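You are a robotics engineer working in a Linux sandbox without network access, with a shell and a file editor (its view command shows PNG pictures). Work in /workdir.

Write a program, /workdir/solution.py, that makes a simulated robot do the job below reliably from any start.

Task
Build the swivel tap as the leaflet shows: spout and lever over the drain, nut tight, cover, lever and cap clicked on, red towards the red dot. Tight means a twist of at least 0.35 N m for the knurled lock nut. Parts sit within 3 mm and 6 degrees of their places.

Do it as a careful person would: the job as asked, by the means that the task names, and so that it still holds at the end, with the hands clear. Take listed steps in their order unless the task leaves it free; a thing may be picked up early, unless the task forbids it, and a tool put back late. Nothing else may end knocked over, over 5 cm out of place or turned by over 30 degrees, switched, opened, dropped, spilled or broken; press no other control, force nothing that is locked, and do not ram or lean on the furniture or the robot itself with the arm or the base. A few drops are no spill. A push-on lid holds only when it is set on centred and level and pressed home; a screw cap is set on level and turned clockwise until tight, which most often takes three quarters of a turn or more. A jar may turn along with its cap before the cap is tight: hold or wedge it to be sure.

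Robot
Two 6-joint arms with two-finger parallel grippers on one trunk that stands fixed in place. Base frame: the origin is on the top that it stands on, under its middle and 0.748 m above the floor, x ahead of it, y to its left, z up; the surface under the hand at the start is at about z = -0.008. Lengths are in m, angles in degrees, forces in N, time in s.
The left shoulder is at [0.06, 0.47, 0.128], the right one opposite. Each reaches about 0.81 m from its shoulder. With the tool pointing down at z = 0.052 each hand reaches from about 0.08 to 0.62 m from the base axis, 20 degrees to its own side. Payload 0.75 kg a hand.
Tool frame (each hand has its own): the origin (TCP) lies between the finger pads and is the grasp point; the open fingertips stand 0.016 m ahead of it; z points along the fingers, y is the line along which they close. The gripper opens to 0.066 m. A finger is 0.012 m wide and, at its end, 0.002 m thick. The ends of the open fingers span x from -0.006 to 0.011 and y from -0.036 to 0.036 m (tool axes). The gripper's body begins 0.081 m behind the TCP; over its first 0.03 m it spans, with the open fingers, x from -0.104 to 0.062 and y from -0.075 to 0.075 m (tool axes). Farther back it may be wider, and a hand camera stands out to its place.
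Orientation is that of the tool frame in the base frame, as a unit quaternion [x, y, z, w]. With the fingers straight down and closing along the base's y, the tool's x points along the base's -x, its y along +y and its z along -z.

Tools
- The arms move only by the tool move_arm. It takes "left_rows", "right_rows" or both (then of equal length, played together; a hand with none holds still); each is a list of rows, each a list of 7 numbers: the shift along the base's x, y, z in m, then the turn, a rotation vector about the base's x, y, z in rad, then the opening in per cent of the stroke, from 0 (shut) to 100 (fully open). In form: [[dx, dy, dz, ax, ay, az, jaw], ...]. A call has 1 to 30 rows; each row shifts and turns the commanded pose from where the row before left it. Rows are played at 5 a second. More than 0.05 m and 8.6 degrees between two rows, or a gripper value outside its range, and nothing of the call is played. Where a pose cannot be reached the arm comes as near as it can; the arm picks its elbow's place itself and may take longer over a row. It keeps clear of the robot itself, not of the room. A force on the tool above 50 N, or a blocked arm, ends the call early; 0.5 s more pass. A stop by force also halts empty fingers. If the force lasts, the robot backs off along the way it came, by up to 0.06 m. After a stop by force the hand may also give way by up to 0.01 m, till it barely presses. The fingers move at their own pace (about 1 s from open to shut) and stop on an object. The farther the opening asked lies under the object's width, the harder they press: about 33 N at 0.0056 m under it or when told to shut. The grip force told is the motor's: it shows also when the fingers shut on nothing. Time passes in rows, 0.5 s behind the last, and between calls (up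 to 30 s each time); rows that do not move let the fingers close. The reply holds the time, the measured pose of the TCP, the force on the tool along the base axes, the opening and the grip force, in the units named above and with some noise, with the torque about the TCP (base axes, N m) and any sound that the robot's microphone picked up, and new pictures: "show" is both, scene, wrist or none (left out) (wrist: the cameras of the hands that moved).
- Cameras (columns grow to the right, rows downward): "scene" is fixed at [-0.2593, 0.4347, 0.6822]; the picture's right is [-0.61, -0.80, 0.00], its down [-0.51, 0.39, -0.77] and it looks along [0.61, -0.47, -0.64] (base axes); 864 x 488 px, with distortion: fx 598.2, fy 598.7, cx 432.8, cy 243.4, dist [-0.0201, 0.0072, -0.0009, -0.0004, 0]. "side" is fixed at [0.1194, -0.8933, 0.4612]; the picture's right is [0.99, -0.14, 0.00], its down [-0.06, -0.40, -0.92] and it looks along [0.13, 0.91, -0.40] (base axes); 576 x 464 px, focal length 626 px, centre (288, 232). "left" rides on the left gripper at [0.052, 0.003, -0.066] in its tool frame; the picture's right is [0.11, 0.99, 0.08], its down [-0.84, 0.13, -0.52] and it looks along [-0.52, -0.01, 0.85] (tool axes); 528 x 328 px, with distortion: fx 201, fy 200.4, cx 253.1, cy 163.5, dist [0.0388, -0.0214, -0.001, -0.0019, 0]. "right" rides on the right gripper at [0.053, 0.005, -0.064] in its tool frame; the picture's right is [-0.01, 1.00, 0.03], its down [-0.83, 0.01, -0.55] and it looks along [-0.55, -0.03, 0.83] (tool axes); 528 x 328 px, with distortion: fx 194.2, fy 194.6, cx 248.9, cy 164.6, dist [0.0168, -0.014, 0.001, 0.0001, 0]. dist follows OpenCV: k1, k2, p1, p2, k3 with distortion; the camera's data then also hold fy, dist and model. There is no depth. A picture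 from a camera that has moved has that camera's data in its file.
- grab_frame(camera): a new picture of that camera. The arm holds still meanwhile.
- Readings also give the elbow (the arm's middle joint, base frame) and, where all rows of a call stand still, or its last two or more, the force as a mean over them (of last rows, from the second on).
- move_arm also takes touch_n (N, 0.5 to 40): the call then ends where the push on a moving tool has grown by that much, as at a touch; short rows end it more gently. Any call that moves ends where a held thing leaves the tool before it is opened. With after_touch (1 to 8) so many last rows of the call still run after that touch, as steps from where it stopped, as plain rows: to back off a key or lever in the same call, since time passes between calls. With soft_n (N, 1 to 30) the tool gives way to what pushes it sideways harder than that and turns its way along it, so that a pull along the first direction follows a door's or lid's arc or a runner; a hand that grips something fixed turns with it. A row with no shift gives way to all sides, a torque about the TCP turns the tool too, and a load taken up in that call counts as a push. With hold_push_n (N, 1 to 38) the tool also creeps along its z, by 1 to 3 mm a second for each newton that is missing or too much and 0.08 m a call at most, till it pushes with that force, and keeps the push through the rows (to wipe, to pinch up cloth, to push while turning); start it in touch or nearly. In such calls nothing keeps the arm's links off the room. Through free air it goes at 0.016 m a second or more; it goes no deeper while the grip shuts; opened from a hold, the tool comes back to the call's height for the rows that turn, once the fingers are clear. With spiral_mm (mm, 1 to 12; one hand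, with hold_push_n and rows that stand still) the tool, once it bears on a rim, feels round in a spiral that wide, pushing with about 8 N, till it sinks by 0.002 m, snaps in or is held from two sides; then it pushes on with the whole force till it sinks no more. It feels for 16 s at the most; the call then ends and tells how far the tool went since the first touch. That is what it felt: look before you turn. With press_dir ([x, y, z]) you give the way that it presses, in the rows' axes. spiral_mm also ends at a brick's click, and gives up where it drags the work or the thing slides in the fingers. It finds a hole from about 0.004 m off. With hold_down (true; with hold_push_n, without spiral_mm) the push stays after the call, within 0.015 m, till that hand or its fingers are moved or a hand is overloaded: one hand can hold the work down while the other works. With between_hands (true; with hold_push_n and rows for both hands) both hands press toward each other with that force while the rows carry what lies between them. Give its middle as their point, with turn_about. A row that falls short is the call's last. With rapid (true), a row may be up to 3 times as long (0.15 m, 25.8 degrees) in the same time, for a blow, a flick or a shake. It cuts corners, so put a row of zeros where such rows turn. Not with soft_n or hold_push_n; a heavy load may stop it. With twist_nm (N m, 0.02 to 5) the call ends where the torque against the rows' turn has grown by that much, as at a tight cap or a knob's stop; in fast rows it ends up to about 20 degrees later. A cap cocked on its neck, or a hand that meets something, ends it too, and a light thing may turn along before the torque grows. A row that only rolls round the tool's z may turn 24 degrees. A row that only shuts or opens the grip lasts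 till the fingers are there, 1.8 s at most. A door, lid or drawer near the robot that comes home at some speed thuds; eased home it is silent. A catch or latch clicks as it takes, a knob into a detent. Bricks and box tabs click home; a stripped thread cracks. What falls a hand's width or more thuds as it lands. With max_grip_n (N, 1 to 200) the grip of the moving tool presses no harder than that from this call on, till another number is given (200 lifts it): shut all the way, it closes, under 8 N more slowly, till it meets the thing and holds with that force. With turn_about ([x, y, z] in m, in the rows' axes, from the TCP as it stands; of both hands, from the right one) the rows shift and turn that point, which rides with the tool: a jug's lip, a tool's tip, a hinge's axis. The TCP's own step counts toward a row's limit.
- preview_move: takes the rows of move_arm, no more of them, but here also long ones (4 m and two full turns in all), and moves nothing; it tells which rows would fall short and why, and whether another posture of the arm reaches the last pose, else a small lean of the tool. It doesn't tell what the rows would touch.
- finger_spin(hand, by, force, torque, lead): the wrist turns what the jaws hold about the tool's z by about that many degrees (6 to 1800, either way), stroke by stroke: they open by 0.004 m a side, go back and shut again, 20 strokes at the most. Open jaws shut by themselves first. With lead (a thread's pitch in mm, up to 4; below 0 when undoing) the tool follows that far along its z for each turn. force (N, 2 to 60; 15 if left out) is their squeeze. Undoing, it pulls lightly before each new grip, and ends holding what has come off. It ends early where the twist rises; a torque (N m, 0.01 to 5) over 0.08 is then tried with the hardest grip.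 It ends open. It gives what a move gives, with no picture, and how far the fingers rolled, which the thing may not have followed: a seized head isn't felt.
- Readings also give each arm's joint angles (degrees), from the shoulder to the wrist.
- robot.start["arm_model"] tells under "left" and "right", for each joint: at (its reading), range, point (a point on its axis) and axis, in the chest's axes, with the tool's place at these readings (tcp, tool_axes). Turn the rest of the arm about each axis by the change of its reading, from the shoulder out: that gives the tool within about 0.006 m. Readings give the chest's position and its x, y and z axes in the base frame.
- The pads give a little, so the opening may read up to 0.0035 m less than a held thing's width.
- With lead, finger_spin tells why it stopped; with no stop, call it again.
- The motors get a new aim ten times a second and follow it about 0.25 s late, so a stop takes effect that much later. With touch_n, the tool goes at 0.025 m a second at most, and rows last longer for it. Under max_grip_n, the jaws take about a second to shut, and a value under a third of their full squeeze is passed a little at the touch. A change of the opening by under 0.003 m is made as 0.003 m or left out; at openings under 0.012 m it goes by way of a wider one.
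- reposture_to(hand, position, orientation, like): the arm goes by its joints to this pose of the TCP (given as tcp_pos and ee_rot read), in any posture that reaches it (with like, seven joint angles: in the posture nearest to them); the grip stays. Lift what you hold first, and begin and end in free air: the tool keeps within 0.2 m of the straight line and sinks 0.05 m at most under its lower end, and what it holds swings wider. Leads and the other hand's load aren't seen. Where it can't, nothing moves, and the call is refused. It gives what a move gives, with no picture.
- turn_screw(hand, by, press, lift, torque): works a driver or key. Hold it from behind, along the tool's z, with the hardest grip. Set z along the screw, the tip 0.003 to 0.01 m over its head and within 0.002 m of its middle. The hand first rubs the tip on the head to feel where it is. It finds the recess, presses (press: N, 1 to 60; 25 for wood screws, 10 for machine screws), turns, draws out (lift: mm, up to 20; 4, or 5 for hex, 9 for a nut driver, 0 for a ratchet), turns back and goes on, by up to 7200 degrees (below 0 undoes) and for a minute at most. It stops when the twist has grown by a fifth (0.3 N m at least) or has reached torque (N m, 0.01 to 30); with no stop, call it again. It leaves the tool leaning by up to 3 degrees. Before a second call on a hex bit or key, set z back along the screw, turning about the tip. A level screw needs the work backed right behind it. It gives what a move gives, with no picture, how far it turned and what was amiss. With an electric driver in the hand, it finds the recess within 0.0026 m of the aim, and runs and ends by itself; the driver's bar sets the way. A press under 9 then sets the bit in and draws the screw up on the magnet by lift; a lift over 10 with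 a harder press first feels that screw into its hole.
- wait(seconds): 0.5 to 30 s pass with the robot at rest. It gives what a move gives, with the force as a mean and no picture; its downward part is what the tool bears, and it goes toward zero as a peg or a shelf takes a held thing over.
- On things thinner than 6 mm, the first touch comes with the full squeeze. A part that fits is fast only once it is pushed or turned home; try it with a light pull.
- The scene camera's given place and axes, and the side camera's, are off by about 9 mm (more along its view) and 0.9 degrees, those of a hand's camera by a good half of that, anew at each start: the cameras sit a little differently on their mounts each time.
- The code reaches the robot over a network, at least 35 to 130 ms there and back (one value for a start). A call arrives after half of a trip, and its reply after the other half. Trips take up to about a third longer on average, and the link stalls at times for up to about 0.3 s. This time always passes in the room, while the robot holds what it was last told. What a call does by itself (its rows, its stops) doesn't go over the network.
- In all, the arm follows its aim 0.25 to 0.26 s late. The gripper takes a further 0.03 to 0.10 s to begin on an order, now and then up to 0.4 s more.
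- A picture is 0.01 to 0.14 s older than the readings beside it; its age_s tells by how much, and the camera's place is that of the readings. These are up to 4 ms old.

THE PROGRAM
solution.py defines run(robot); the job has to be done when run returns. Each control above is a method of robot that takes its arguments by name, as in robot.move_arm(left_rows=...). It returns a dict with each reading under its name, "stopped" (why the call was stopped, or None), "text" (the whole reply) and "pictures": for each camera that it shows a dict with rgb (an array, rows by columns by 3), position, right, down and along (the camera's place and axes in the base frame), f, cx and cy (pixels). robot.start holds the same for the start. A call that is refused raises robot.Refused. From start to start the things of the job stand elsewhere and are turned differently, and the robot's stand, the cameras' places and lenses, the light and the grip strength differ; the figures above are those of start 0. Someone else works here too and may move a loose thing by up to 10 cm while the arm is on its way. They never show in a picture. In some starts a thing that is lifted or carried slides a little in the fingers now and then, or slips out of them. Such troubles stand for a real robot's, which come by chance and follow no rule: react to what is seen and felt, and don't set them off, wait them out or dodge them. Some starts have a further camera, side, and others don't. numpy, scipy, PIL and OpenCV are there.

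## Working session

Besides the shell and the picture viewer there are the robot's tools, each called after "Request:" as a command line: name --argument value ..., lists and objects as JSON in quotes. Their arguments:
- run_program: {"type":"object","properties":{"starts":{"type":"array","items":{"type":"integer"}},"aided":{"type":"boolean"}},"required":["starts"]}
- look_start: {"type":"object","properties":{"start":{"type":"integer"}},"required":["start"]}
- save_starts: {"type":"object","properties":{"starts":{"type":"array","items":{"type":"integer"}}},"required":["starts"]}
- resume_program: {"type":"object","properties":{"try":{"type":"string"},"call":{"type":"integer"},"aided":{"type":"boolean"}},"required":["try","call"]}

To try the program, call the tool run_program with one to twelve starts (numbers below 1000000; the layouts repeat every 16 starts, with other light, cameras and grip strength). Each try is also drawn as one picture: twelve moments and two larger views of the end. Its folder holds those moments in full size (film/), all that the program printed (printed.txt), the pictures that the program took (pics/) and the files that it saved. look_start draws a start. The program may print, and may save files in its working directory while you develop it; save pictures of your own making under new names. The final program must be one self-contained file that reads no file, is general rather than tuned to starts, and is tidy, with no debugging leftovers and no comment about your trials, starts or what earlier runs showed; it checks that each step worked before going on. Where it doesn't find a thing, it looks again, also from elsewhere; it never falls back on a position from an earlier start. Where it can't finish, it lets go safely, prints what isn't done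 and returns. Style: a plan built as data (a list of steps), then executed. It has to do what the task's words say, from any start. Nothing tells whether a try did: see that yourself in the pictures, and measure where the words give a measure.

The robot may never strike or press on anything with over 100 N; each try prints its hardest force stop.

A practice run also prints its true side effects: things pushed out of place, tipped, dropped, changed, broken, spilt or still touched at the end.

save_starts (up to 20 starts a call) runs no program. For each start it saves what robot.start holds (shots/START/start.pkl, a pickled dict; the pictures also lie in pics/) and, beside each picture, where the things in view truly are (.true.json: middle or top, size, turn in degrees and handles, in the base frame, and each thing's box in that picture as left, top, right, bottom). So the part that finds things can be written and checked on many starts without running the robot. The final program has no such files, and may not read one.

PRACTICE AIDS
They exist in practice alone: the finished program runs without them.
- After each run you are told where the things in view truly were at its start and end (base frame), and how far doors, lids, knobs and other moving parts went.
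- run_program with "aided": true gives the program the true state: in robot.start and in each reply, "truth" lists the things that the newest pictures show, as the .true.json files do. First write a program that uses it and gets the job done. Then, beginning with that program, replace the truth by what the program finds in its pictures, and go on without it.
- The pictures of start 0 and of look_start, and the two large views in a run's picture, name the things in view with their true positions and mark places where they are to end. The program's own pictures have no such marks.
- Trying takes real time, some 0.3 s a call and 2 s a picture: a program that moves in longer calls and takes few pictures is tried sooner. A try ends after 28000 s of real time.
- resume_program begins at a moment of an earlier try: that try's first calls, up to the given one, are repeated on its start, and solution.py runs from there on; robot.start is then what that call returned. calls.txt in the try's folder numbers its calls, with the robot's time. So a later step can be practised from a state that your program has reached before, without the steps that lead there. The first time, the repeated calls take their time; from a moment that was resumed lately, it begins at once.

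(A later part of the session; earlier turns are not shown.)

```bash
cd /workdir && cat src/75_picking.py src/60_cell.py; cat dev/t51.py
```

```text
# ---------------------------------------------------------------- picking and placing

WIDE = (8, 6, 4, 2.5, 1.5)
STANDING = spread((3, 3, 1), (0.05, 0.05, 4))  # the freedom of a fit to an upright part
HELD = spread((2, 0.5, 1.5), 0.1)  # the freedom of a part that sits firm between the fingers
SLIPPED = spread((4, 0.5, 4), (0.2, 8, 0.2))


def measure(cell, view, part):
    """Refines where a resting part is. Upright, its height is known better than it is seen."""
    others = [thing for thing in cell.things if thing is not part]
    freedom = STANDING if part.upright else spread((3, 3, 1), (0.5, 0.5, 3))
    fit = fit_edges([view], part, freedom, WIDE, others, frame(part.position))
    if part.shape is CAP and part.upright:
        fit = fit_edges([view], turned_to_red([view], fit.thing), freedom, WIDE[2:], others)
    trace("measure", part, fit)
    if fit.share < (0.45 if part.upright else 0.3):
        cell.loose.remove(part)
        cell.lost_at = part.position
        raise Trouble(f"the {part.shape.name} is not where it was seen")
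    sight = fit.thing.world(UP * 0.8 * part.shape.height) - view.eye
    rise = (part.middle - fit.thing.middle)[2]
    part.pose = frame(sight * rise / sight[2]) @ fit.thing.pose


def check_load(cell, arm, views):
    """Refines how the held part sits, allowing for a slip where the pictures call for one."""
    if arm.width < 0.6 * arm.load.shape.grip.width * arm.load.unit:
        raise Trouble(f"the {arm.load.shape.name} is not between the fingers")
    held, others = arm.held, [*cell.things, arm.fingers]
    pivot = arm.tool @ frame(PAD * [1, 1, 0.8])
    own_views = [view for view in views if view.arm is arm]

    def fitted(pose, freedom):
        thing = fit_edges(views, held.at(pose), freedom, WIDE, others, pivot).thing
        thing = turned_to_red(own_views, thing) if held.shape is CAP else thing
        return fit_edges(views, thing, spread(0.3, (0, 0, 5 * held.shape.keyed)), WIDE[2:], others)

    fit = fitted(held.pose, HELD)
    own = fit_edges(own_views, held, HELD, WIDE, others, pivot)
    trace("  own", held, own)
    if own.share < 0.6 or fit.share < 0.45:
        slips = [pivot @ frame((0, 0, slide), about_y(swing * DEG)) @ inverse(pivot) @ held.pose
                 for slide in (0, 5 * MM) for swing in (0, -10, 10, -22, 22)]
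        slipped = max((fitted(pose, SLIPPED) for pose in slips), key=lambda fit: fit.share)
        trace("  firm", held, fit)
        fit = slipped if slipped.share > fit.share + 0.12 else fit
    trace("load", held, fit, arm)
    if fit.share < 0.35:
        raise Trouble(f"the {arm.load.shape.name} does not sit well between the fingers")
    arm.load.pose = inverse(arm.tool) @ fit.thing.pose


def pick(cell, part, leg):
    arm = leg.arm
    top = part.skin()[:, 2].max()
    above = top - to_world(part.pose @ leg.hold, PAD)[2] + 6 * MM
    cell.park(cell.other(arm))
    cell.travel(arm, raised(part.pose @ leg.hold, above + 24 * MM))
    measure(cell, arm.look(), part)
    arm.jaw = 100 * opening_for(leg.width) / STROKE
    arm.move(raised(part.pose @ leg.hold, above))
    measure(cell, arm.look(), part)
    goal = part.pose @ leg.hold
    arm.settle(raised(goal, above), spread((1.5, 1.5, 3), 1.5))
    arm.move(raised(goal, 1 * MM), 6 * MM)
    arm.settle(goal, spread((1, 1, 0.7), 1))
    if gap(goal, arm.tool)[2] > 4.5 * MM:
        raise Trouble(f"the fingers do not get down beside the {part.shape.name}")
    arm.set_jaw(0)
    trace("closed", gap(goal, arm.tool), arm)
    arm.load = part.at(inverse(arm.tool) @ part.pose)
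    arm.load.pose[1, 3] += to_local(leg.hold, [0, 0, 0])[1] - arm.load.position[1]
    cell.loose.remove(part)
    arm.rise(25 * MM)
    if arm.width < 0.6 * leg.width:
        raise Trouble(f"the fingers have missed the {part.shape.name}")


def let_go(arm, rise):
    """Opens the fingers and draws them up. Gives the part as it was left."""
    part, arm.load = arm.held, None
    arm.set_jaw(opening_for(arm.width))
    arm.rise(rise)
    arm.jaw = 100.0
    return part


def lower(cell, arm, goal):
    """Carries the held part to that pose on the table, give or take a turn about its axis."""
    cell.travel(arm, raised(goal, 25 * MM) @ inverse(arm.load.pose))
    before = arm.load.pose
    with suppress(Trouble):
        check_load(cell, arm, [arm.look()])
    goal = goal @ frame(axes=about_z(heading(inverse(before) @ arm.load.pose)))
    arm.move(raised(goal, 5 * MM) @ inverse(arm.load.pose), 6 * MM)
    arm.guide([raised(goal, height * MM) for height in (3, 1, 0, -1)], arm.load.pose, -UP)
    arm.ease()
    return goal


def put_down(cell, arm, goal):
    goal = lower(cell, arm, goal)
    cell.loose.insert(0, let_go(arm, 50 * MM).at(goal))


# ---------------------------------------------------------------- the work place

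DOWN = np.diag([-1.0, 1.0, -1.0])
SURVEY = [(0.30, 0.45, -90), (0.38, 0.30, 0), (0.26, 0.30, 0), (0.16, 0.30, -90),
          (0.13, 0.20, 0), (0.24, 0.18, -90)]  # x, y and heading of the left hand
PLATE_VIEWS = [(0, 40, 0, 0.40), (0, 20, 25, 0.31), (-70, 20, 0, 0.28), (-140, 25, 0, 0.28),
               (0, 10, 0, 0.27), (140, 25, 0, 0.28), (70, 20, 0, 0.28), (0, 20, -25, 0.31)]
WHOLE_TABLE = (-0.08, -0.62), (0.64, 0.62)


def hand_axes(arm, place, roll, outward=0.0, sideways=0.0):
    """Fingers down over place, rolled and leaning with respect to the line from the shoulder."""
    return arm.bearing(place) @ turn([sideways, -outward, 0]) @ about_z(roll) @ DOWN


def viewpoint(arm, target, axes, distance):
    """The tool pose with these axes whose camera sees target past the fingertips."""
    sight = np.array([-0.2, 0.0, 0.98]) * distance
    return frame(target - axes @ (arm.mount[:3, 3] + sight), axes)


class Cell:
    """The arms and what is known of the things around them."""

    def __init__(self, robot):
        self.robot = robot
        self.arms = [Arm(robot, "left"), Arm(robot, "right")]
        self.stand = [Thing(POLE, frame(), MM)]
        self.stand += [Thing(ARM_FOOT, frame(arm.shoulder * [1, 1, 0]), MM) for arm in self.arms]
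        self.plate = self.table = self.lost_at = None
        self.red_side = 1
        self.loose, self.built = [], []

    @property
    def things(self):
        return [self.plate, *self.built, *self.loose]

    @property
    def level(self):
        """The height of the table top."""
        return self.plate.position[2] - PLATE_THICKNESS * self.plate.unit

    def clearance(self, points, but=()):
        """For each set of points, the gap to the nearest known thing."""
        gaps = [thing.distance(points) for thing in self.things + self.stand if thing not in but]
        return np.min(gaps, 0).min(-1)

    def is_free(self, points):
        return not self.table or (self.clearance(points) > 20 * MM and np.maximum(
            self.table.distance(points), points[:, 2] - 0.22).min() > 0)

    def lack_of_room(self, arm, path):
        """By how much the hand comes too near to things along these joint values."""
        skin = arm.skin()
        points = np.array([to_world(arm.tool_at(joints), skin) for joints in path])
        gaps = np.minimum(self.clearance(points), points[..., 2].min(1) - self.table.level)
        over = np.maximum(self.table.distance(points), points[..., 2] - 0.22).min(1)
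        return max(min(22 * MM, 0.8 * gaps[0], 0.8 * gaps[-1]) - gaps.min(), 8 * MM - gaps.min(),
                   min(0, over[0], over[-1]) - 15 * MM - over.min())

    def travel(self, arm, goal):
        """Takes the hand to goal: up as far as needed, across and down.

        Where the direct way is barred, the arm swings round before or after it stretches.
        """
        if not self.table:
            return arm.follow(arm.sweep(arm.joints, arm.joints_for(goal), 30 * MM))
        start, best = arm.tool, None
        for route, height in itertools.product(range(3), np.arange(0.09, 0.33, 0.035)):
            ends = [arm.within_reach(raised(pose, max(height - pose[2, 3], 0)))
                    for pose in (start, goal)]
            if best and min(map(arm.room, ends)) < -3 * DEG:
                continue
            first, last = map(arm.joints_for, ends)
            corner = [[], [np.r_[last[0], first[1:]]], [np.r_[first[0], last[1:]]]][route]
            stops = [first, *corner, last]
            path = sum((arm.sweep(a, b, 30 * MM) for a, b in zip(stops, stops[1:])), [])
            lack = self.lack_of_room(arm, [first, *path])
            if not best or lack < best[0] - 3 * MM * bool(route):
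                best = lack, ends, path
            if best[0] <= 0:
                break
        _, ends, path = best
        arm.follow(arm.straight(start, ends[0], 20 * MM) + path
                   + arm.straight(ends[1], goal, 20 * MM))

    def back_away(self, arm):
        """Lifts a hand that is too near the robot itself the way that gives it the most room."""
        def room(tool):
            return min(thing.distance(to_world(tool, arm.skin())).min() for thing in self.stand)

        if room(arm.tool) < 10 * MM:
            goals = [frame(30 * MM * way) @ arm.tool for way in lattice((-1, 0, 1), (-1, 0, 1), [1])]
            arm.move(max(goals, key=lambda goal: room(goal) + min(arm.room(goal), 0)))

    def park(self, arm):
        goal = frame((0.27, np.sign(arm.shoulder[1]) * 0.46, 0.28), DOWN)
        if length(gap(arm.tool, goal)[:3]) > 30 * MM:
            self.travel(arm, goal)

    def clear(self):
        """Takes both hands well away from the tap."""
        for arm in self.arms:
            self.travel(arm, frame((0.28, np.sign(arm.shoulder[1]) * 0.29, 0.29), DOWN))

    def other(self, arm):
        return self.arms[arm is self.arms[0]]

    def nearer_arm(self, place):
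        return min(self.arms, key=lambda arm: length(arm.shoulder - place))

    def nearer_hand(self, place):
        return min(self.arms, key=lambda arm: length((arm.tool[:3, 3] - place)[:2]))

    def on_axis(self, height):
        """The pose on the tap's axis that many nominal millimetres over the plate."""
        return raised(self.plate.pose, height * self.plate.unit)

    @property
    def top(self):
        """The height of the tap as built so far."""
        return max(thing.world(UP * thing.shape.height)[2] for thing in [self.plate, *self.built])

    def fixed_views(self):
        names = [name for name in ("scene", "side") if name in self.robot.start["pictures"]]
        return [View(self.robot.grab_frame(camera=name)["pictures"][name]) for name in names]

    def look_over(self, arm, stations):
        """Views of an arm's own half of the table."""
        side, views = np.sign(arm.shoulder[1]), []
        for x, y, yaw in stations:
            self.travel(arm, frame((x, side * y, 0.26), about_z(side * yaw * DEG) @ DOWN))
            views.append(arm.look())
        return views

    def look_at(self, arm, place, angles):
        """Views of one place from several sides."""
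        views = []
        for roll, outward, sideways, distance in angles:
            for farther, more in itertools.product((0, 0.04, 0.08), range(0, 40, 5)):
                axes = hand_axes(arm, place, roll * DEG, (outward + more) * DEG, sideways * DEG)
                goal = viewpoint(arm, place, axes, distance + farther)
                goal[2, 3] = max(goal[2, 3], 0.1 if self.table else 0.19)
                if arm.room(goal) > 3 * DEG and self.is_free(to_world(goal, arm.skin())):
                    self.travel(arm, goal)
                    views.append(arm.look())
                    break
        return views

    def survey(self):
        """Finds the plate, calibrates the arms on it and finds the parts."""
        for arm in self.arms:
            self.park(arm)
        fixed, views = self.fixed_views(), []
        calibration = Calibration(self.arms)
        for arm in self.arms:
            own = self.look_over(arm, SURVEY)
            calibration.add_fingers(arm, own)
            for view in own:
                arm.correct(view)
            if not calibration.plate:
                calibration.plate = next((found[0].thing for found in map(find_plate, fixed + own) if found), None)
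            if not calibration.plate:
                raise Trouble("the plate with the tap's body is not in view")
            views += own + self.look_at(arm, calibration.plate.world([-50, 0, 0]) * [1, 1, 0], PLATE_VIEWS)
            self.park(arm)
        sides = []
        for view in views:
            if found := find_plate(view):
                calibration.add_plate(view, found[0])
                sides.append(found[1])
        calibration.solve()
        self.plate, self.red_side = calibration.plate, np.sign(sum(sides))
        for view in views:
            view.arm.correct(view)
        self.take_stock(views, WHOLE_TABLE)
        self.table = Table(views, self.level, self.things)

    def take_stock(self, views, area):
        """Adds those parts of the kit that are missing and show in the views."""
        pool, chart = Pool(views), Chart(*area, 2 * MM)
        for least, shape in itertools.product((0.35, 0.25), KIT):
            if [thing.shape for thing in self.things].count(shape) < KIT.count(shape):
                found = pool.candidates(shape, chart, self.level, self.plate.unit,
                                        self.things + self.stand)
                merit, part = best_of(found)
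                trace("stock", shape.name, float(merit), part and truth_of(part))
                if merit > least:
                    self.loose.append(part)


from off import *
from core import *
import re
ARM=replace(SPOUT,edges=SPOUT.edges[2:])
ims=[]
for run_ in sys.argv[1:]:
    log=rec(run_); txt=open(f'../runs/{run_}/log.txt').read(); o=[]
    cps=sorted(int(f.split('_')[-1][:-4]) for f in glob.glob(f'../runs/{run_}/cp_*.pkl'))
    for n,kind in re.findall(r'^\[(\d+)\] (SEAT|swing|nut lock)',txt,re.M)[1:]:
        n=int(n); cell=load_cp(f'../runs/{run_}/cp_{min(c for c in cps if c>=n)}.pkl')[0]
        views=[view_at(cell,log,i) for i in ((n-1,n) if kind=='SEAT' else (n,))]
        sp=cell.built[1]; others=[t for t in cell.things if t is not sp]; seat=cell.on_axis(44)
        T=[t for t in log[n][2].get('truth') or [] if 'spout' in t['name']]
        ta=wrap(heading(true_pose(T[0],sp.unit))-heading(seat))/DEG if T else 999
        t0=time.time()
        F=[fit_edges(views,Thing(ARM,seat@frame(axes=about_z(a*DEG)),sp.unit),spread((0.3,0.3,1),(0,0,5)),WIDE,others) for a in range(0,360,6)]
        A=np.array([wrap(heading(f.thing.pose)-heading(seat))/DEG for f in F]); M=np.array([f.matched-0.35*f.shown for f in F]); k=M.argmax(); far=np.flatnonzero(np.abs(A-A[k])>5); j=far[M[far].argmax()]
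        o.append(f'{kind[0]} {ta:.0f}/{A[k]:.0f} {F[k].matched}/{F[k].shown} ({A[j]:.0f} {F[j].matched}/{F[j].shown})')
    print(run_,' | '.join(o),round(time.time()-t0,1))
```

```bash
cd /workdir && cat src/40_arm.py src/70_grasps.py; grep -n "SPOUT" -A14 src/20_shapes.py | head -80
```

```text
# ---------------------------------------------------------------- arms

UPPER_ARM, ELBOW_SET = np.hypot(0.3, 0.06), np.arctan2(0.06, 0.3)
FOREARM, HAND = 0.3, 0.1998
JOINT_LOW = np.array([-170, -95, 30, -100, 12, -171]) * DEG
JOINT_HIGH = np.array([170, 67, 165, 100, 123, 171]) * DEG
FRICTION = np.array([0.33, 0.6, 0.38, 0.18, 0.1, 0.36]) * DEG  # how far a joint trails its aim
STICKING = np.array([0.24, 0.55, 0.22, 0.08, 0.03, 0.26]) * DEG  # the same for a small nudge
STIFFNESS = np.array([43.0, 265.0, 227.0, 78.0, 37.0, 10.0])  # N m a radian
STROKE = 0.066


class Blocked(Trouble):
    """A move ended early."""


def sag(joints):
    """How far gravity draws the joints from their aim."""
    upper, fore = np.sin(joints[1] + ELBOW_SET), np.sin(joints[1] + joints[2])
    return np.array([0, 1.1 * upper + 0.56 * fore, 0.5 * fore, 0, 0, 0]) * DEG


class Arm:
    """One arm. Joints are as its motors read them; tool poses are corrected by the calibration."""

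    def __init__(self, robot, name):
        self.robot, self.name = robot, name
        start = robot.start
        self.shoulder = np.add(start["arm_model"][name]["point"][1], start["chest position"])
        self.offsets, self.shift = np.zeros(6), np.zeros(3)
        self.lead = np.zeros(6)  # how far the aim is ahead of each joint, within its friction
        self.jaw = 100.0
        self.load = None  # what it holds, with its pose in the tool frame
        self.snapped = False
        self.gentle = False  # whether the squeeze is limited
        self.mishaps = []  # tool poses at which something went wrong
        self.take_in(start)
        self.told_mount = inverse(self.chain(self.joints)) @ View(start["pictures"][name]).pose
        self.mount = self.told_mount

    def chain(self, joints):
        waist = about_z(joints[0])
        upper = waist @ about_y(joints[1] + ELBOW_SET)
        fore = waist @ about_y(joints[1] + joints[2])
        hand = fore @ about_z(joints[3]) @ about_y(joints[4]) @ about_z(joints[5])
        reach = upper[:, 2] * UPPER_ARM + fore[:, 2] * FOREARM + hand[:, 2] * HAND
        return frame(self.shoulder + reach, hand)

    def unchain(self, pose):
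        wrist = pose[:3, 3] - pose[:3, 2] * HAND - self.shoulder
        cosine = (wrist @ wrist - UPPER_ARM ** 2 - FOREARM ** 2) / (2 * UPPER_ARM * FOREARM)
        bend = np.arccos(np.clip(cosine, -1, 1))
        waist = np.arctan2(wrist[1], wrist[0])
        upper = (np.arctan2(length(wrist[:2]), wrist[2])
                 - np.arctan2(FOREARM * np.sin(bend), UPPER_ARM + FOREARM * np.cos(bend)))
        hand = (about_z(waist) @ about_y(upper + bend)).T @ pose[:3, :3]
        return np.array([waist, upper - ELBOW_SET, bend + ELBOW_SET,
                         np.arctan2(hand[1, 2], hand[0, 2]), np.arccos(np.clip(hand[2, 2], -1, 1)),
                         np.arctan2(hand[2, 1], -hand[2, 0])])

    def tool_at(self, joints):
        return frame(self.shift) @ self.chain(joints + self.offsets)

    def joints_for(self, tool):
        joints = self.unchain(frame(-self.shift) @ tool) - self.offsets
        return np.r_[joints[:5], wrap(joints[5])]

    def room(self, tool):
        """How far the joints stay from their limits at that pose; below zero it is out of reach."""
        joints = self.joints_for(tool)
        return min((joints - JOINT_LOW).min(), (JOINT_HIGH - joints).min())

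    def bearing(self, place):
        """Level axes whose x points from the shoulder toward place."""
        return about_z(np.arctan2(place[1] - self.shoulder[1], place[0] - self.shoulder[0]))

    def within_reach(self, tool):
        """That pose, with the fingers leaning outward as far as it takes to reach it."""
        lean_out = turn(-DEG * self.bearing(tool[:3, 3])[:, 1])
        for _ in range(25):
            if self.joints_for(tool)[2] < JOINT_LOW[2]:
                tool = frame(tool[:3, 3], lean_out @ tool[:3, :3])
        return tool

    @property
    def tool(self):
        return self.tool_at(self.joints)

    @property
    def held(self):
        return self.load.at(self.tool @ self.load.pose)

    @property
    def fingers(self):
        return Thing(finger_blocks(self.width), self.tool, MM)

    def skin(self):
        """Points on the hand and on what it holds, in the tool frame."""
        loads = [self.load.world(self.load.shape.skin())] if self.load else []
        return np.vstack([hand_skin(self.width), *loads])

    def jacobian(self, point):
        """The motion of a pose that rides with the tool, for a turn of each joint."""
        here = self.tool @ point
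        return np.stack([gap(here, self.tool_at(self.joints + nudge) @ point) / 1e-5
                         for nudge in 1e-5 * np.eye(6)], 1)

    def take_in(self, reply):
        def reading(key):
            return np.array(reply[f"{self.name}_{key}"], float)

        axes = Rotation.from_quat(reading("ee_rot")).as_matrix()
        self.joints = self.unchain(frame(reading("tcp_pos"), axes))
        self.width, self.squeeze = float(reading("width")), float(reading("finger_force"))
        self.force, self.torque = reading("wrist_force"), reading("wrist_torque")
        return reply

    def call(self, control, **arguments):
        """Uses a control of the robot and listens for the snap of a part going home."""
        try:
            reply = control(**arguments)
        except self.robot.Refused as refusal:
            raise Trouble(f"the robot refused: {refusal}") from None
        self.snapped |= "snap" in reply["text"].partition("heard:")[2].partition("\n")[0]
        return reply

    def view_of(self, picture):
        view = View(picture)
        view.arm, view.width = self, self.width
        view.joints = self.joints = self.unchain(view.pose @ inverse(self.told_mount))
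        self.correct(view)
        return view

    def correct(self, view):
        """Gives a view of this hand the pose and mask that the present calibration implies."""
        tool = self.tool_at(view.joints)
        view.pose = tool @ self.mount
        view.mask[3:-3, 3:-3] = 1
        view.mask_fingers(tool)

    def look(self):
        reply = self.call(self.robot.grab_frame, camera=self.name)
        return self.view_of(reply["pictures"][self.name])

    def send(self, steps, **options):
        """Plays six-vector steps as rows."""
        rows = []
        for step in steps:
            pieces = int(max(length(step[:3]) / (49 * MM), length(step[3:]) / (8.5 * DEG))) + 1
            rows += [[*map(float, step / pieces), float(self.jaw)]] * pieces
        for first in range(0, len(rows), 30):
            chunk = {f"{self.name}_rows": rows[first:first + 30]}
            reply = self.take_in(self.call(self.robot.move_arm, **chunk, **options))
            if reply["stopped"]:
                self.lead = np.zeros(6)
                raise Blocked(reply["stopped"])
            if "robot's body" in reply["text"]:
                raise Blocked(f"the {self.name} arm would meet the robot itself")

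    def aim_through(self, aims, **options):
        """Leads the motors' aim through these joint values, from where it is now."""
        poses = [self.chain(aim - sag(aim)) for aim in [self.joints + self.lead, *aims]]
        self.send([gap(a, b) for a, b in zip(poses, poses[1:])], **options)
        self.lead = aims[-1] - self.joints

    def follow(self, path, **options):
        """Follows joint values with the aim leading by the friction, then lets the joints rest."""
        aims, lead, last = [], self.lead.clip(-FRICTION, FRICTION), self.joints
        for joints in path:
            lead = np.where(np.abs(joints - last) > 1e-5, np.sign(joints - last) * FRICTION, lead)
            aims.append(joints + lead)
            last = joints
        self.aim_through(aims + [aims[-1]] * 2 + [last], **options)
        self.lead = (0.3 * self.lead).clip(-FRICTION, FRICTION)

    def straight(self, start, goal, pace):
        """Joint values along a straight line of the tool, pace metres apart."""
        step = gap(start, goal)
        count = int(max(length(step[:3]) / pace, length(step[3:]) / (5 * DEG))) + 1
        poses = [between(start, goal, (row + 1) / count) for row in range(count)]
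        if min(map(self.room, poses)) < min(self.room(start), 0) - 3 * DEG:
            raise Trouble(f"the {self.name} arm cannot reach {np.round(goal[:3, 3], 3)}")
        return [self.joints_for(pose) for pose in poses]

    def sweep(self, start, goal, pace):
        """Joint values along a straight line of the joints."""
        way = length(self.tool_at(goal)[:3, 3] - self.tool_at(start)[:3, 3])
        change = np.abs(goal - start)
        swing = change[[0, 3, 5]].sum() + abs((goal - start)[[1, 2, 4]].sum())
        count = int(max(way / pace, swing / (6 * DEG), change[:3].max() / (3.5 * DEG))) + 1
        return list(np.linspace(start, goal, count + 1)[1:])

    def move(self, goal, pace=15 * MM, **options):
        self.follow(self.straight(self.tool, goal, pace), **options)

    def rise(self, height):
        self.move(self.within_reach(raised(self.tool, height)), 10 * MM)

    def settle(self, goal, tolerance, point=np.eye(4), tries=8):
        """Nudges the joints until a pose that rides with the tool is at goal."""
        wanted = self.joints_for(goal @ inverse(point))
        for _ in range(tries):
            rest = gap(self.tool @ point, goal) / tolerance
            propped = rest[2] < -1 and self.force[2] > 9
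            if np.abs(rest).max() < 1 or propped:
                break
            miss = wanted - self.joints
            self.aim_through([wanted + STICKING * np.tanh(miss / (0.08 * DEG))] * 2 + [wanted])
            self.lead = (0.5 * self.lead).clip(-FRICTION, FRICTION)

    def guide(self, poses, point, forces, **options):
        """Leads a pose that rides with the tool through poses while it presses with forces."""
        path = np.array([self.joints_for(pose @ inverse(point)) for pose in poses])
        course = np.diff(path, axis=0, prepend=[self.joints])
        strain = forces @ self.jacobian(point)[:3] / STIFFNESS
        self.aim_through(list(path + FRICTION * np.tanh(course / (0.05 * DEG)) + strain), **options)

    def ease(self):
        """Takes the push off."""
        self.aim_through(np.linspace(self.joints + self.lead, self.joints, 5)[1:])
        self.lead = self.lead.clip(-FRICTION, FRICTION)

    def set_jaw(self, width):
        """Moves the fingers to that width, with no limit on their squeeze."""
        self.jaw = float(np.clip(100 * width / STROKE, 0, 100))
        self.send(np.zeros((2, 6)), **({"max_grip_n": 200} if self.gentle else {}))
        self.gentle = False


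# ---------------------------------------------------------------- choosing grasps

YAWS = np.arange(24) * 15 * DEG
PITCHES = np.arange(-4, 5) * 10 * DEG
PAD = np.array([3.0, 0.0, 16.0]) * MM  # the middle of the fingertips in the tool frame
RELAY_COST = 6.0
UNGRIPPED = {SPOUT: Tube(31, 0, 40), LEVER: LEVER.solids[-1]}  # what the open fingers keep off


def hold_on(part, yaw, pitch):
    """The tool's pose in the frame of a part that it holds."""
    axes = about_z(yaw) @ about_y(pitch) @ DOWN
    tips = np.array([-part.shape.grip.out, 0, part.shape.grip.tips]) * part.unit
    return frame(tips + UP * 5 * MM * abs(np.sin(pitch)) - axes @ PAD, axes)


def opening_for(width):
    return min(width + 16 * MM, STROKE)


def grasp_costs(cell, arm, part, lift, but=()):
    """For each yaw and pitch, how ill it suits to hold part where it is and lift higher."""
    tools = [part.pose @ hold_on(part, *grasp) for grasp in itertools.product(YAWS, PITCHES)]
    rooms = np.array([min(arm.room(tool), arm.room(raised(tool, lift))) for tool in tools])
    costs = np.full(len(tools), np.inf)
    aslant = np.repeat(np.abs(np.sin(YAWS)) > 0.1, len(PITCHES)) & (part.shape.grip.out > 0)
    within = np.flatnonzero((rooms > 2 * DEG) & ~aslant)
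    if len(within):
        skin = hand_skin(opening_for(part.shape.grip.width * part.unit))
        points = np.array([to_world(tools[index], skin) for index in within])
        gaps = np.minimum(cell.clearance(points, but), cell.clearance(points + UP * lift, but))
        gaps = np.minimum(gaps, points[:, skin[:, 2] < -0.05, 2].min(1) - cell.table.level)
        if part.shape in UNGRIPPED:
            own = UNGRIPPED[part.shape].distance(part.local(points))
            gaps = np.minimum(gaps, own.min(1) * part.unit)
        crowding = (20 * MM - cell.table.distance(points).min(1)).clip(0) / (15 * MM)
        costs[within] = np.where(gaps > 1 * MM, (8 * MM / gaps.clip(MM)) ** 2, np.inf) + crowding
        costs[within] += 6 * DEG / rooms[within]
    for mishap, index in itertools.product(arm.mishaps, within):
        costs[index] += 5 * np.exp(-length(gap(mishap, tools[index]) / spread(70, 40)) ** 2)
    return costs.reshape(len(YAWS), -1) + (PITCHES / np.where(PITCHES > 0, 13 * DEG, 18 * DEG)) ** 2


@dataclass
class Leg:
    """One carry by one arm: the hold and its width at the pick, and the part's pose at the end."""
    cost: float
    arm: Arm
    hold: np.ndarray
    width: float
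    goal: np.ndarray


def best_leg(arm, part, goal, picking, placing):
    """The cheapest grasp by both tables. A round part may arrive turned in any way."""
    total = picking + (placing if part.shape.keyed else placing.min(0))
    row, column = np.unravel_index(total.argmin(), total.shape)
    if not part.shape.keyed:
        goal = goal @ frame(axes=about_z(YAWS[placing[:, column].argmin()] - YAWS[row]))
    hold = hold_on(part, YAWS[row], PITCHES[column])
    return Leg(total[row, column], arm, hold, part.shape.grip.width * part.unit, goal)


def bare_spots(cell, part, anchors):
    """A few roomy places on the table that are near all the anchors."""
    spots = cell.table.spots
    gaps = np.minimum(cell.clearance(spots[:, None] + UP * 5 * MM, [part]), 0.09)
    merit = 2 * gaps - np.max([length(spots - anchor) for anchor in anchors], 0)
    merit[gaps < 45 * MM] = -np.inf
    for _ in range(6):
        if np.isfinite(merit.max()):
            spot = spots[merit.argmax()]
            merit[length(spots - spot) < 45 * MM] = -np.inf
            yield spot


def next_leg(cell, part, seat, lift):
    """The carry to the seat, or else to a place on the table from which the seat is reached.

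    Gives the leg and whether it ends at the seat.
    """
    rise = part.shape.height * part.unit + 25 * MM
    picking = {arm: grasp_costs(cell, arm, part, rise, [part]) for arm in cell.arms}
    placing = {arm: grasp_costs(cell, arm, part.at(seat), lift, [part, *cell.built[-1:]])
               for arm in cell.arms}
    direct = min((best_leg(arm, part, seat, picking[arm], placing[arm]) for arm in cell.arms),
                 key=lambda leg: leg.cost)
    best, least = direct, direct.cost
    floor = sum(min(costs.min() for costs in end.values()) for end in (picking, placing))
    spots = bare_spots(cell, part, [arm.shoulder for arm in cell.arms])
    for spot in spots if least > floor + RELAY_COST + 1 else ():
        there = {arm: grasp_costs(cell, arm, part.at(frame(spot)), rise, [part])
                 for arm in cell.arms}
        for index, yaw in enumerate(YAWS if part.shape.keyed else [0]):
            pose = frame(spot, about_z(yaw))
            skin = part.at(pose).skin()
            if min(cell.clearance(skin, [part]), cell.table.distance(skin).min()) < 15 * MM:
                continue
            turned = {arm: np.roll(costs, -index, 0) for arm, costs in there.items()}
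            onward = min(best_leg(arm, part, seat, turned[arm], placing[arm]).cost
                         for arm in cell.arms)
            for arm in cell.arms:
                leg = best_leg(arm, part, pose, picking[arm], turned[arm])
                if leg.cost + onward + RELAY_COST < least:
                    best, least = leg, leg.cost + onward + RELAY_COST
    if not np.isfinite(least):
        raise Trouble(f"no arm can bring the {part.shape.name} from where it lies")
    return best, best is direct


220:SPOUT = Shape(
221-    "spout",
222-    [arc(26.8, 40), arc(21, 40), mirrored(line((-30, 14.2, 35.8), (-125, 14.2, 35.8), 4)),
223-     line((-133.3, -8, 35.8), (-133.3, 8, 35.8))],
224-    [Tube(27, 0, 40, 21, False), Block((-133.5, -14.4, 19.8), (-23, 14.4, 35.8)),
225-     Block((-128, -9, 0), (-108, 9, 19.8))],
226-    Grip(28.8, 17, out=46), keyed=True,
227-    underside=[arc(26.8, 0), arc(21, 0), arc(10, 1, -118), line((27, 0, 1), (27, 0, 39)),
228-               mirrored(line((-30, 14.2, 19.8), (-125, 14.2, 19.8), 3))])
229-CARTRIDGE = Shape(
230-    "cartridge",
231-    [arc(14.1, 0), arc(15.1, 12.4), arc(15.1, 34.2), arc(10.7, 45.8),
232-     line((-4, -4, 60), (-4, 4, 60), 1), line((4, -4, 60), (4, 4, 60), 1),
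233-     line((-18.5, -3, 28.5), (-18.5, 3, 28.5), 1),
234-     mirrored(line((-4, 4, 60), (4, 4, 60), 1), line((-15.5, 3, 28.5), (-18.5, 3, 28.5), 1),
--
260:KIT = [RING, RING, NUT, COVER, SPOUT, CARTRIDGE, CAP, LEVER]
261-
262-
263-def hand_skin(width):
264-    """Points on the fingers, the camera, the gripper's body and the wrist, in the tool frame."""
265-    finger = np.vstack([lattice(np.linspace(0.356 * z - 7, 12.4 - 0.19 * z, 3),
266-                                [0, min(9.5 - 0.467 * z, 35)], [z])
267-                        for z in (16, 8, 0, -10, -25, -40, -60)]) + [0, width / 2 / MM, 0]
268-    blocks = [Block((35, -22, -80), (75, 22, -58)), Block((-104, -75, -96), (62, 75, -81))]
269-    wrist = [arc(45, z, pitch=30)[:, :3] for z in (-130, -170, -210, -240)]
270-    return np.vstack([finger, finger * [1, -1, 1], *[b.skin() for b in blocks], *wrist]) * MM
271-
272-
273-def finger_blocks(width):
274-    """Both fingers as solids in the tool frame."""
```

```bash
cd /workdir && cat src/10_geometry.py src/30_vision.py; cat dev/ed.py dev/h.py build.sh state.sh release.py
```

```text
"""Builds the swivel tap of the leaflet.

The plate and the parts are known by their edges and are measured by fitting those edges to
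the pictures. The plate serves as the target on which the arms' joint readings and camera
mounts are calibrated. Poses are 4 x 4 matrices in the base frame; lengths are in metres,
except those of shapes, which are nominal millimetres, scaled by the measured size of the kit.
"""
import itertools
from contextlib import suppress
from dataclasses import dataclass, replace
from functools import cached_property

import cv2
import numpy as np
from scipy.ndimage import binary_opening, distance_transform_edt, map_coordinates, maximum_filter
from scipy.optimize import least_squares
from scipy.spatial.transform import Rotation

MM = 0.001
DEG = np.pi / 180
UP = np.array([0.0, 0.0, 1.0])


class Trouble(Exception):
    """A step did not go as it should."""


# ---------------------------------------------------------------- geometry

def turn(vector):
    return Rotation.from_rotvec(np.array(vector, float)).as_matrix()


def turn_of(matrix):
    return Rotation.from_matrix(matrix[:3, :3]).as_rotvec()


def about_x(angle):
    c, s = np.cos(angle), np.sin(angle)
    return np.array([[1, 0, 0], [0, c, -s], [0, s, c]])


def about_y(angle):
    c, s = np.cos(angle), np.sin(angle)
    return np.array([[c, 0, s], [0, 1, 0], [-s, 0, c]])


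def about_z(angle):
    c, s = np.cos(angle), np.sin(angle)
    return np.array([[c, -s, 0], [s, c, 0], [0, 0, 1]])


def frame(position=(0, 0, 0), axes=np.eye(3)):
    pose = np.eye(4)
    pose[:3, :3] = axes
    pose[:3, 3] = position
    return pose


def inverse(pose):
    return frame(-pose[:3, :3].T @ pose[:3, 3], pose[:3, :3].T)


def to_world(pose, points):
    return np.asarray(points) @ pose[:3, :3].T + pose[:3, 3]


def to_local(pose, points):
    return (np.asarray(points) - pose[:3, 3]) @ pose[:3, :3]


def raised(pose, height):
    return frame(UP * height) @ pose


def step_pose(step):
    """The pose of a six-vector: shift, then rotation vector."""
    return frame(step[:3], turn(step[3:]))


def pose_step(pose):
    return np.r_[pose[:3, 3], turn_of(pose)]


def gap(pose, goal):
    """Shift and rotation vector, in base axes, that lead from pose to goal."""
    return np.r_[goal[:3, 3] - pose[:3, 3], turn_of(goal[:3, :3] @ pose[:3, :3].T)]


def between(pose, goal, share):
    step = gap(pose, goal) * share
    return frame(pose[:3, 3] + step[:3], turn(step[3:]) @ pose[:3, :3])


def heading(pose):
    return np.arctan2(pose[1, 0], pose[0, 0])


def lean(pose):
    return np.arccos(np.clip(pose[2, 2], -1, 1))


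def wrap(angle):
    return (angle + np.pi) % (2 * np.pi) - np.pi


def length(vectors):
    return np.linalg.norm(vectors, axis=-1)


def spread(shift_mm, turn_deg):
    """A six-vector from millimetres and degrees, each one number or three."""
    return np.r_[np.ones(3) * shift_mm * MM, np.ones(3) * turn_deg * DEG]


def lattice(*axes):
    return np.stack(np.meshgrid(*axes, indexing="ij"), -1).reshape(-1, len(axes))


# ---------------------------------------------------------------- pictures

class View:
    """A picture with its lens, the camera's pose and a mask of the pixels free of fingers."""

    def __init__(self, picture):
        self.rgb = np.asarray(picture["rgb"])[..., :3].astype(np.float32)
        self.focal = np.array([picture["f"], picture.get("fy", picture["f"])])
        self.centre = np.array([picture["cx"], picture["cy"]])
        self.distortion = np.array(picture.get("dist", np.zeros(5)), float)
        axes = np.array([picture["right"], picture["down"], picture["along"]]).T
        self.pose = frame(picture["position"], turn(turn_of(axes)))
        self.mask = np.zeros(self.rgb.shape[:2], np.uint8)
        self.mask[3:-3, 3:-3] = 1
        self.arm = self.joints = self.width = None

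    @property
    def eye(self):
        return self.pose[:3, 3]

    @cached_property
    def grain(self):
        """The contrast of the edges that show where there are none."""
        pixels = lattice(np.arange(10, 500, 20), np.arange(10, 300, 20))
        contrast = self.nearest_edges(pixels, np.tile([0.6, 0.8], (len(pixels), 1)), 1.5)[1]
        return np.percentile(contrast, 60)

    def project(self, points):
        """Pixels of base-frame points; what lies far out of view lands far off the picture."""
        local = to_local(self.pose, points)
        depth = np.maximum(local[..., 2], 0.1 * length(local) + 1e-9)
        x, y = local[..., 0] / depth, local[..., 1] / depth
        k1, k2, p1, p2, k3 = self.distortion
        square = np.minimum(x * x + y * y, 3.0)
        gain = 1 + square * (k1 + square * (k2 + square * k3))
        bent = np.stack([x * gain + 2 * p1 * x * y + p2 * (square + 2 * x * x),
                         y * gain + p1 * (square + 2 * y * y) + 2 * p2 * x * y], -1)
        return bent * self.focal + self.centre

    def shows(self, pixels):
        rows, columns = self.mask.shape
        index = np.round(pixels).astype(int)
        return self.mask[index[..., 1].clip(0, rows - 1), index[..., 0].clip(0, columns - 1)] > 0

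    def sample(self, pixels, image=None, method=cv2.INTER_LINEAR):
        """Values of the picture, or of an image of its size, at a table of pixels."""
        image = self.rgb if image is None else image
        return cv2.remap(image, pixels.astype(np.float32), None, method,
                         borderMode=cv2.BORDER_REPLICATE)

    def colours(self, points):
        return self.sample(self.project(points)[None])[0]

    def mask_fingers(self, tool):
        for outline in finger_outlines(self.width):
            polygon = np.round(self.project(to_world(tool, outline))).astype(np.int32)
            cv2.fillPoly(self.mask, [polygon], 0)
            cv2.polylines(self.mask, [polygon], True, 0, 5)

    def outline(self, thing, others=()):
        """Points, pixels and picture normals of the edges of thing that should show here."""
        points, tangents = thing.edges(self.eye, others)
        pixels = self.project(points)
        along = self.project(points + tangents * 0.1 * MM) - pixels
        normals = along[:, ::-1] * [1, -1] / (length(along)[:, None] + 1e-12)
        shown = self.shows(pixels)
        return points[shown], pixels[shown], normals[shown]

    def nearest_edges(self, pixels, normals, reach):
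        """Offset along each normal to the likeliest colour edge, and that edge's contrast."""
        offsets = np.arange(-reach - 1.5, reach + 1.6, 0.5)
        across = pixels[:, None] + normals[:, None] * offsets[:, None]
        along = (normals[:, ::-1] * [-1, 1])[:, None]
        profile = sum(self.sample(across + side * along, method=cv2.INTER_CUBIC)
                      for side in (-1, 0, 1)) / 3
        slope = length(profile[:, 4:] + profile[:, 3:-1] - profile[:, 1:-3] - profile[:, :-4]) / 3
        before, here, after, offsets = slope[:, :-2], slope[:, 1:-1], slope[:, 2:], offsets[3:-3]
        merit = here * (here >= before) * (here >= after) * np.exp(-(offsets / reach) ** 2)
        best = np.arange(len(pixels)), merit.argmax(1)
        bend = np.minimum(before[best] - 2 * here[best] + after[best], -1e-6)
        fine = (0.25 * (before[best] - after[best]) / bend).clip(-0.5, 0.5)
        return offsets[best[1]] + fine, here[best] * (merit[best] > 0)


@dataclass
class Fit:
    """A thing fitted to pictures. The covariance is that of a step in the pivot's frame."""
    thing: Thing
    covariance: np.ndarray
    matched: int
    shown: int

    @property
    def share(self):
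        return self.matched / max(self.shown, 1)


def fit_edges(views, thing, freedom, reaches=(4, 2.5, 1.5), others=(), pivot=None):
    """Moves thing until its edges lie on those of the pictures.

    freedom is the expected size of the step, axis by axis, in the frame of the pivot.
    """
    pivot = thing.pose if pivot is None else pivot
    relative = inverse(pivot) @ thing.pose
    prior = np.diag(np.maximum(freedom, 1e-7) ** -2.0)
    step, information, matched, shown = np.zeros(6), prior, 0, 0
    for reach in reaches:
        slopes, misses, shown = [np.zeros((0, 6))], [np.zeros(0)], 0
        for view in views:
            points, pixels, normals = view.outline(thing, others)
            if not len(points):
                continue
            shown += len(points)
            offsets, contrast = view.nearest_edges(pixels, normals, reach)
            moved = view.project(points[:, None] + 1e-5 * pivot[:3, :3].T) - pixels[:, None]
            pull = (moved * normals[:, None]).sum(2) / 1e-5
            lever = to_local(pivot, points) - step[:3]
            slopes.append(np.hstack([pull, np.cross(lever, pull)])[contrast > 4])
            misses.append(offsets[contrast > 4])
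        slopes, misses = np.vstack(slopes), np.concatenate(misses)
        change = np.zeros(6)
        for softness in reach * np.array([1, 0.6, 0.4, 0.25, 0.25]):
            weights = 1 / (softness ** 2 + (misses - slopes @ change) ** 2)
            information = slopes.T * weights @ slopes + prior
            change = np.linalg.solve(information, slopes.T * weights @ misses - prior @ step)
        step = step + change
        thing = thing.at(pivot @ step_pose(step) @ relative)
        matched = int((np.abs(misses - slopes @ change) < 0.7).sum())
    return Fit(thing, np.linalg.inv(information), matched, shown)


def edge_field(rgb, blur=1.0):
    """For each pixel the direction of its edge, as a doubled angle, weighted by its clearness."""
    smooth = cv2.GaussianBlur(rgb, (0, 0), 0.8)
    gx, gy = cv2.Sobel(smooth, -1, 1, 0) / 8, cv2.Sobel(smooth, -1, 0, 1) / 8
    xx, yy, xy = (gx * gx).sum(2), (gy * gy).sum(2), (gx * gy).sum(2)
    field = np.dstack([xx - yy, 2 * xy]) / (xx + yy + 40)[..., None]
    return cv2.GaussianBlur(field, (0, 0), blur)


def doubled(normals):
    x, y = normals[..., 0], normals[..., 1]
    return np.stack([x * x - y * y, 2 * x * y], -1)


def fit_mount(views, mount):
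    """The camera's pose in the tool frame, from where the fingers show in its pictures."""
    fingers = Thing(finger_shape(views[0].width), inverse(mount), MM)
    copies = []
    for view in views:
        copy = View.__new__(View)
        vars(copy).update(vars(view), pose=np.eye(4), mask=np.pad(view.mask[3:-3, 3:-3] | 1, 3))
        copies.append(copy)
    first = copies[0]
    light = cv2.GaussianBlur(np.mean([np.log(v.rgb.max(2) + 20) for v in views], 0), (0, 0), 1.5)
    edges = fingers.shape.edges[0][::3]
    points = fingers.world(edges[:, :3])
    pixels = first.project(points)
    along = first.project(fingers.world(edges[:, :3] + 0.1 * edges[:, 3:])) - pixels
    normals = along[:, ::-1] * [1, -1] / length(along)[:, None]
    middles = np.outer(np.sign(edges[:, 1]), [0, views[0].width / 2 / MM + 6, 0]) + [4, 0, -10]
    normals *= np.sign(((pixels - first.project(fingers.world(middles))) * normals).sum(1))[:, None]
    shifts = lattice(*[np.arange(-21, 21.1, 1.5) * MM] * 3)
    pixels = first.project(points + shifts[:, None])
    contrast = (first.sample(pixels + 3 * normals, light)
                - first.sample(pixels - 3 * normals, light))
    best = (np.tanh(2 * contrast) * first.shows(pixels)).sum(1).argmax()
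    return fit_edges(copies, fingers.at(frame(shifts[best]) @ fingers.pose), spread(5, 0.5),
                     (6, 4, 2.5, 1.5), pivot=np.eye(4))


class Chart:
    """A level grid on which pictures are laid out as seen from above."""

    def __init__(self, low, high, pitch):
        self.low, self.pitch = np.array(low, float), pitch
        axes = [np.arange(a, b, pitch) for a, b in zip(low, high)]
        self.places = np.stack(np.meshgrid(*axes), -1)

    def points(self, height):
        return np.dstack([self.places, np.full(self.places.shape[:2], height)])

    def lay_out(self, view, height):
        pixels = view.project(self.points(height))
        return view.sample(pixels), view.shows(pixels)

    def peaks(self, score, count, apart):
        """The best cells of score, as (value, place), no two of them near each other."""
        score, found = score.copy(), []
        for _ in range(count):
            cell = np.unravel_index(score.argmax(), score.shape)
            found.append((score[cell], self.places[cell]))
            score[length(self.places - self.places[cell]) < apart] = -np.inf
        return found


def spot_strength(image, radius):
    """How far a disc of that radius stands out from its ground on every side."""
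    inner = cv2.GaussianBlur(image, (0, 0), radius / 2.5)
    size = int(1.9 * radius)
    ring = cv2.circle(np.zeros((2 * size + 1,) * 2, np.uint8), (size, size), size, 1)
    return inner - cv2.dilate(inner, ring) * 0.5 - cv2.filter2D(inner, -1, ring / ring.sum()) * 0.5


def find_plate(view, unit=MM):
    """Looks for the two dots and the drain; gives the plate's fit and the red dot's side."""
    chart = Chart((0.0, -0.4), (0.65, 0.45), 2 * MM)
    rgb, shown = chart.lay_out(view, 0.0)
    red, green, blue = np.log(rgb + 10).transpose(2, 0, 1)
    reds = chart.peaks(spot_strength(red - green, 4.5) * shown, 5, 20 * MM)
    blues = chart.peaks(spot_strength(blue - red, 4.5) * shown, 5, 20 * MM)
    drains = chart.peaks(spot_strength(-green, 8) * shown, 12, 30 * MM)
    best = None
    for (_, one), (_, other), (_, drain) in itertools.product(reds, blues, drains):
        ahead, across = (one + other) / 2 - drain, one - other
        if not (0.07 < length(ahead) < 0.13 and 0.075 < length(across) < 0.125
                and abs(ahead @ across) < 0.2 * length(ahead) * length(across)):
            continue
        side = np.sign(ahead[0] * across[1] - ahead[1] * across[0])
        axes = about_z(np.arctan2(ahead[1], ahead[0]))
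        plate = Thing(PLATE, frame(np.r_[drain, 0] - axes @ DRAIN * unit, axes), unit)
        marks = np.array([DOT * [1, side, 1], DOT * [1, -side, 1], DRAIN])
        seen = view.project(np.c_[[one, other, drain], np.zeros(3)])

        def misses(step):
            pixels = view.project(plate.at(plate.pose @ step_pose(step)).world(marks))
            return np.r_[(pixels - seen).ravel(), step / spread(50, (3, 3, 10))]

        plate = plate.at(plate.pose @ step_pose(least_squares(misses, np.zeros(6)).x))
        fit = fit_edges([view], plate, spread(20, 4), (7, 5, 4, 2.5, 1.5))
        if fit.share > 0.6 and fit.matched > 120 and (not best or fit.matched > best[0].matched):
            best = fit, side
    return best


def sub(f,a,b,n=1):
    import glob
    f=glob.glob(f'/workdir/src/{f}*')[0] if '/' not in f else '/workdir/'+f
    s=open(f).read(); assert s.count(a)>=1,(f,a); open(f,'w').write(s.replace(a,b) if n==0 else s.replace(a,b,n))
def cut(f,a,b,new):
    import glob
    f=glob.glob(f'/workdir/src/{f}*')[0]; s=open(f).read(); i=s.index(a); j=s.index(b,i+1) if b else len(s)
    open(f,'w').write(s[:i]+new+s[j:])
import traceback, builtins
LOG=open('log.txt','w')
def print(*a): builtins.print(*a,file=LOG,flush=True)
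def say(*a): print(*a); builtins.print(*a)
Arm.gentle=False
def dump(cell,name,*more):
    _P(open(name,'wb')).dump((cell,more,REC.count(),list(REC.start['pictures'])))
_trace=trace
def trace(*a):
    if a[0]=='dump': dump(a[1],f'drop_{REC.count()}.pkl',*a[2:],None)
    else: _trace(*a)
def truly(c,out=print):
    REC.grab_frame(camera='scene'); u=c.plate.unit; o=[]
    for t in REC.truth:
        if t['name'] in SHAPES:
            P=true_pose(t,u); l=c.plate.local(P[:3,3])
            if length(l[:2])<30: o.append((l[2],f"{t['name'].split()[-1]} z{l[2]:.1f}"+(f" a{wrap(heading(P)-heading(c.plate.pose))/DEG:.0f}" if SHAPES[t['name']].keyed else '')+(f" t{t['tilt']}" if t['tilt'] else '')))
    out('   TRUE',', '.join(s for _,s in sorted(o)))
def run(robot):
    r=Rec(robot); t0=time.time(); c=None
    try:
        if STATE: c,(i0,)=restore(); i0=FIRST or i0
        else: c=Cell(r); i0=0
        for i,(name,do,*f) in list(enumerate(PLAN))[i0:LAST]:
            if i: checkpoint(c,i)
            for k in range(ATTEMPTS):
                try: do(c,*f); print('DONE',name,r.count(),round(time.time()-t0)); truly(c); break
                except Trouble as e: say('TROUBLE',r.count(),str(e)[:70]); recover(c)
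            else: say('GAVE UP',name); c.clear(); break
            if not i: print('plate',c.plate.position,c.plate.unit,c.red_side,len(c.loose))
    except Exception: say(traceback.format_exc()[-500:])
    finally: r.save()
    say('calls',r.count(),'t',round(time.time()-t0))
    if c and c.plate: truly(c,say)
LAST=99; FIRST=0
#!/bin/sh
# usage: build.sh [dev files appended]
cd /workdir; cat src/*.py dev/dbg.py > dev/core.py; cat src/*.py "$@" > solution.py; python3 -m py_compile solution.py
#!/bin/sh
# usage: state.sh runs/NNN/cp_X.pkl  -> appends the state to solution.py
python3 -c "
import base64,zlib,sys
print('STATE=',base64.b64encode(zlib.compress(open(sys.argv[1],'rb').read())))" $1 >> /workdir/solution.py
"""src/*.py without trace calls -> solution.py"""
import ast,glob,py_compile
s=''.join(open(f).read().rstrip('\n')+'\n\n\n' for f in sorted(glob.glob('/workdir/src/*.py'))).rstrip('\n')+'\n'
drop=set()
for n in ast.walk(ast.parse(s)):
    if isinstance(n,ast.Expr) and isinstance(n.value,ast.Call) and getattr(n.value.func,'id','')=='trace': drop|=set(range(n.lineno,n.end_lineno+1))
s=''.join(l for i,l in enumerate(s.splitlines(True),1) if i not in drop)
assert 'trace' not in s and 'truth' not in s
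open('/workdir/solution.py','w').write(s); py_compile.compile('/workdir/solution.py',doraise=True)
for i,l in enumerate(s.split('\n'),1):
    if len(l)>100: print('long',i,l.strip()[:50])
print(s.count('\n'),'lines')
```

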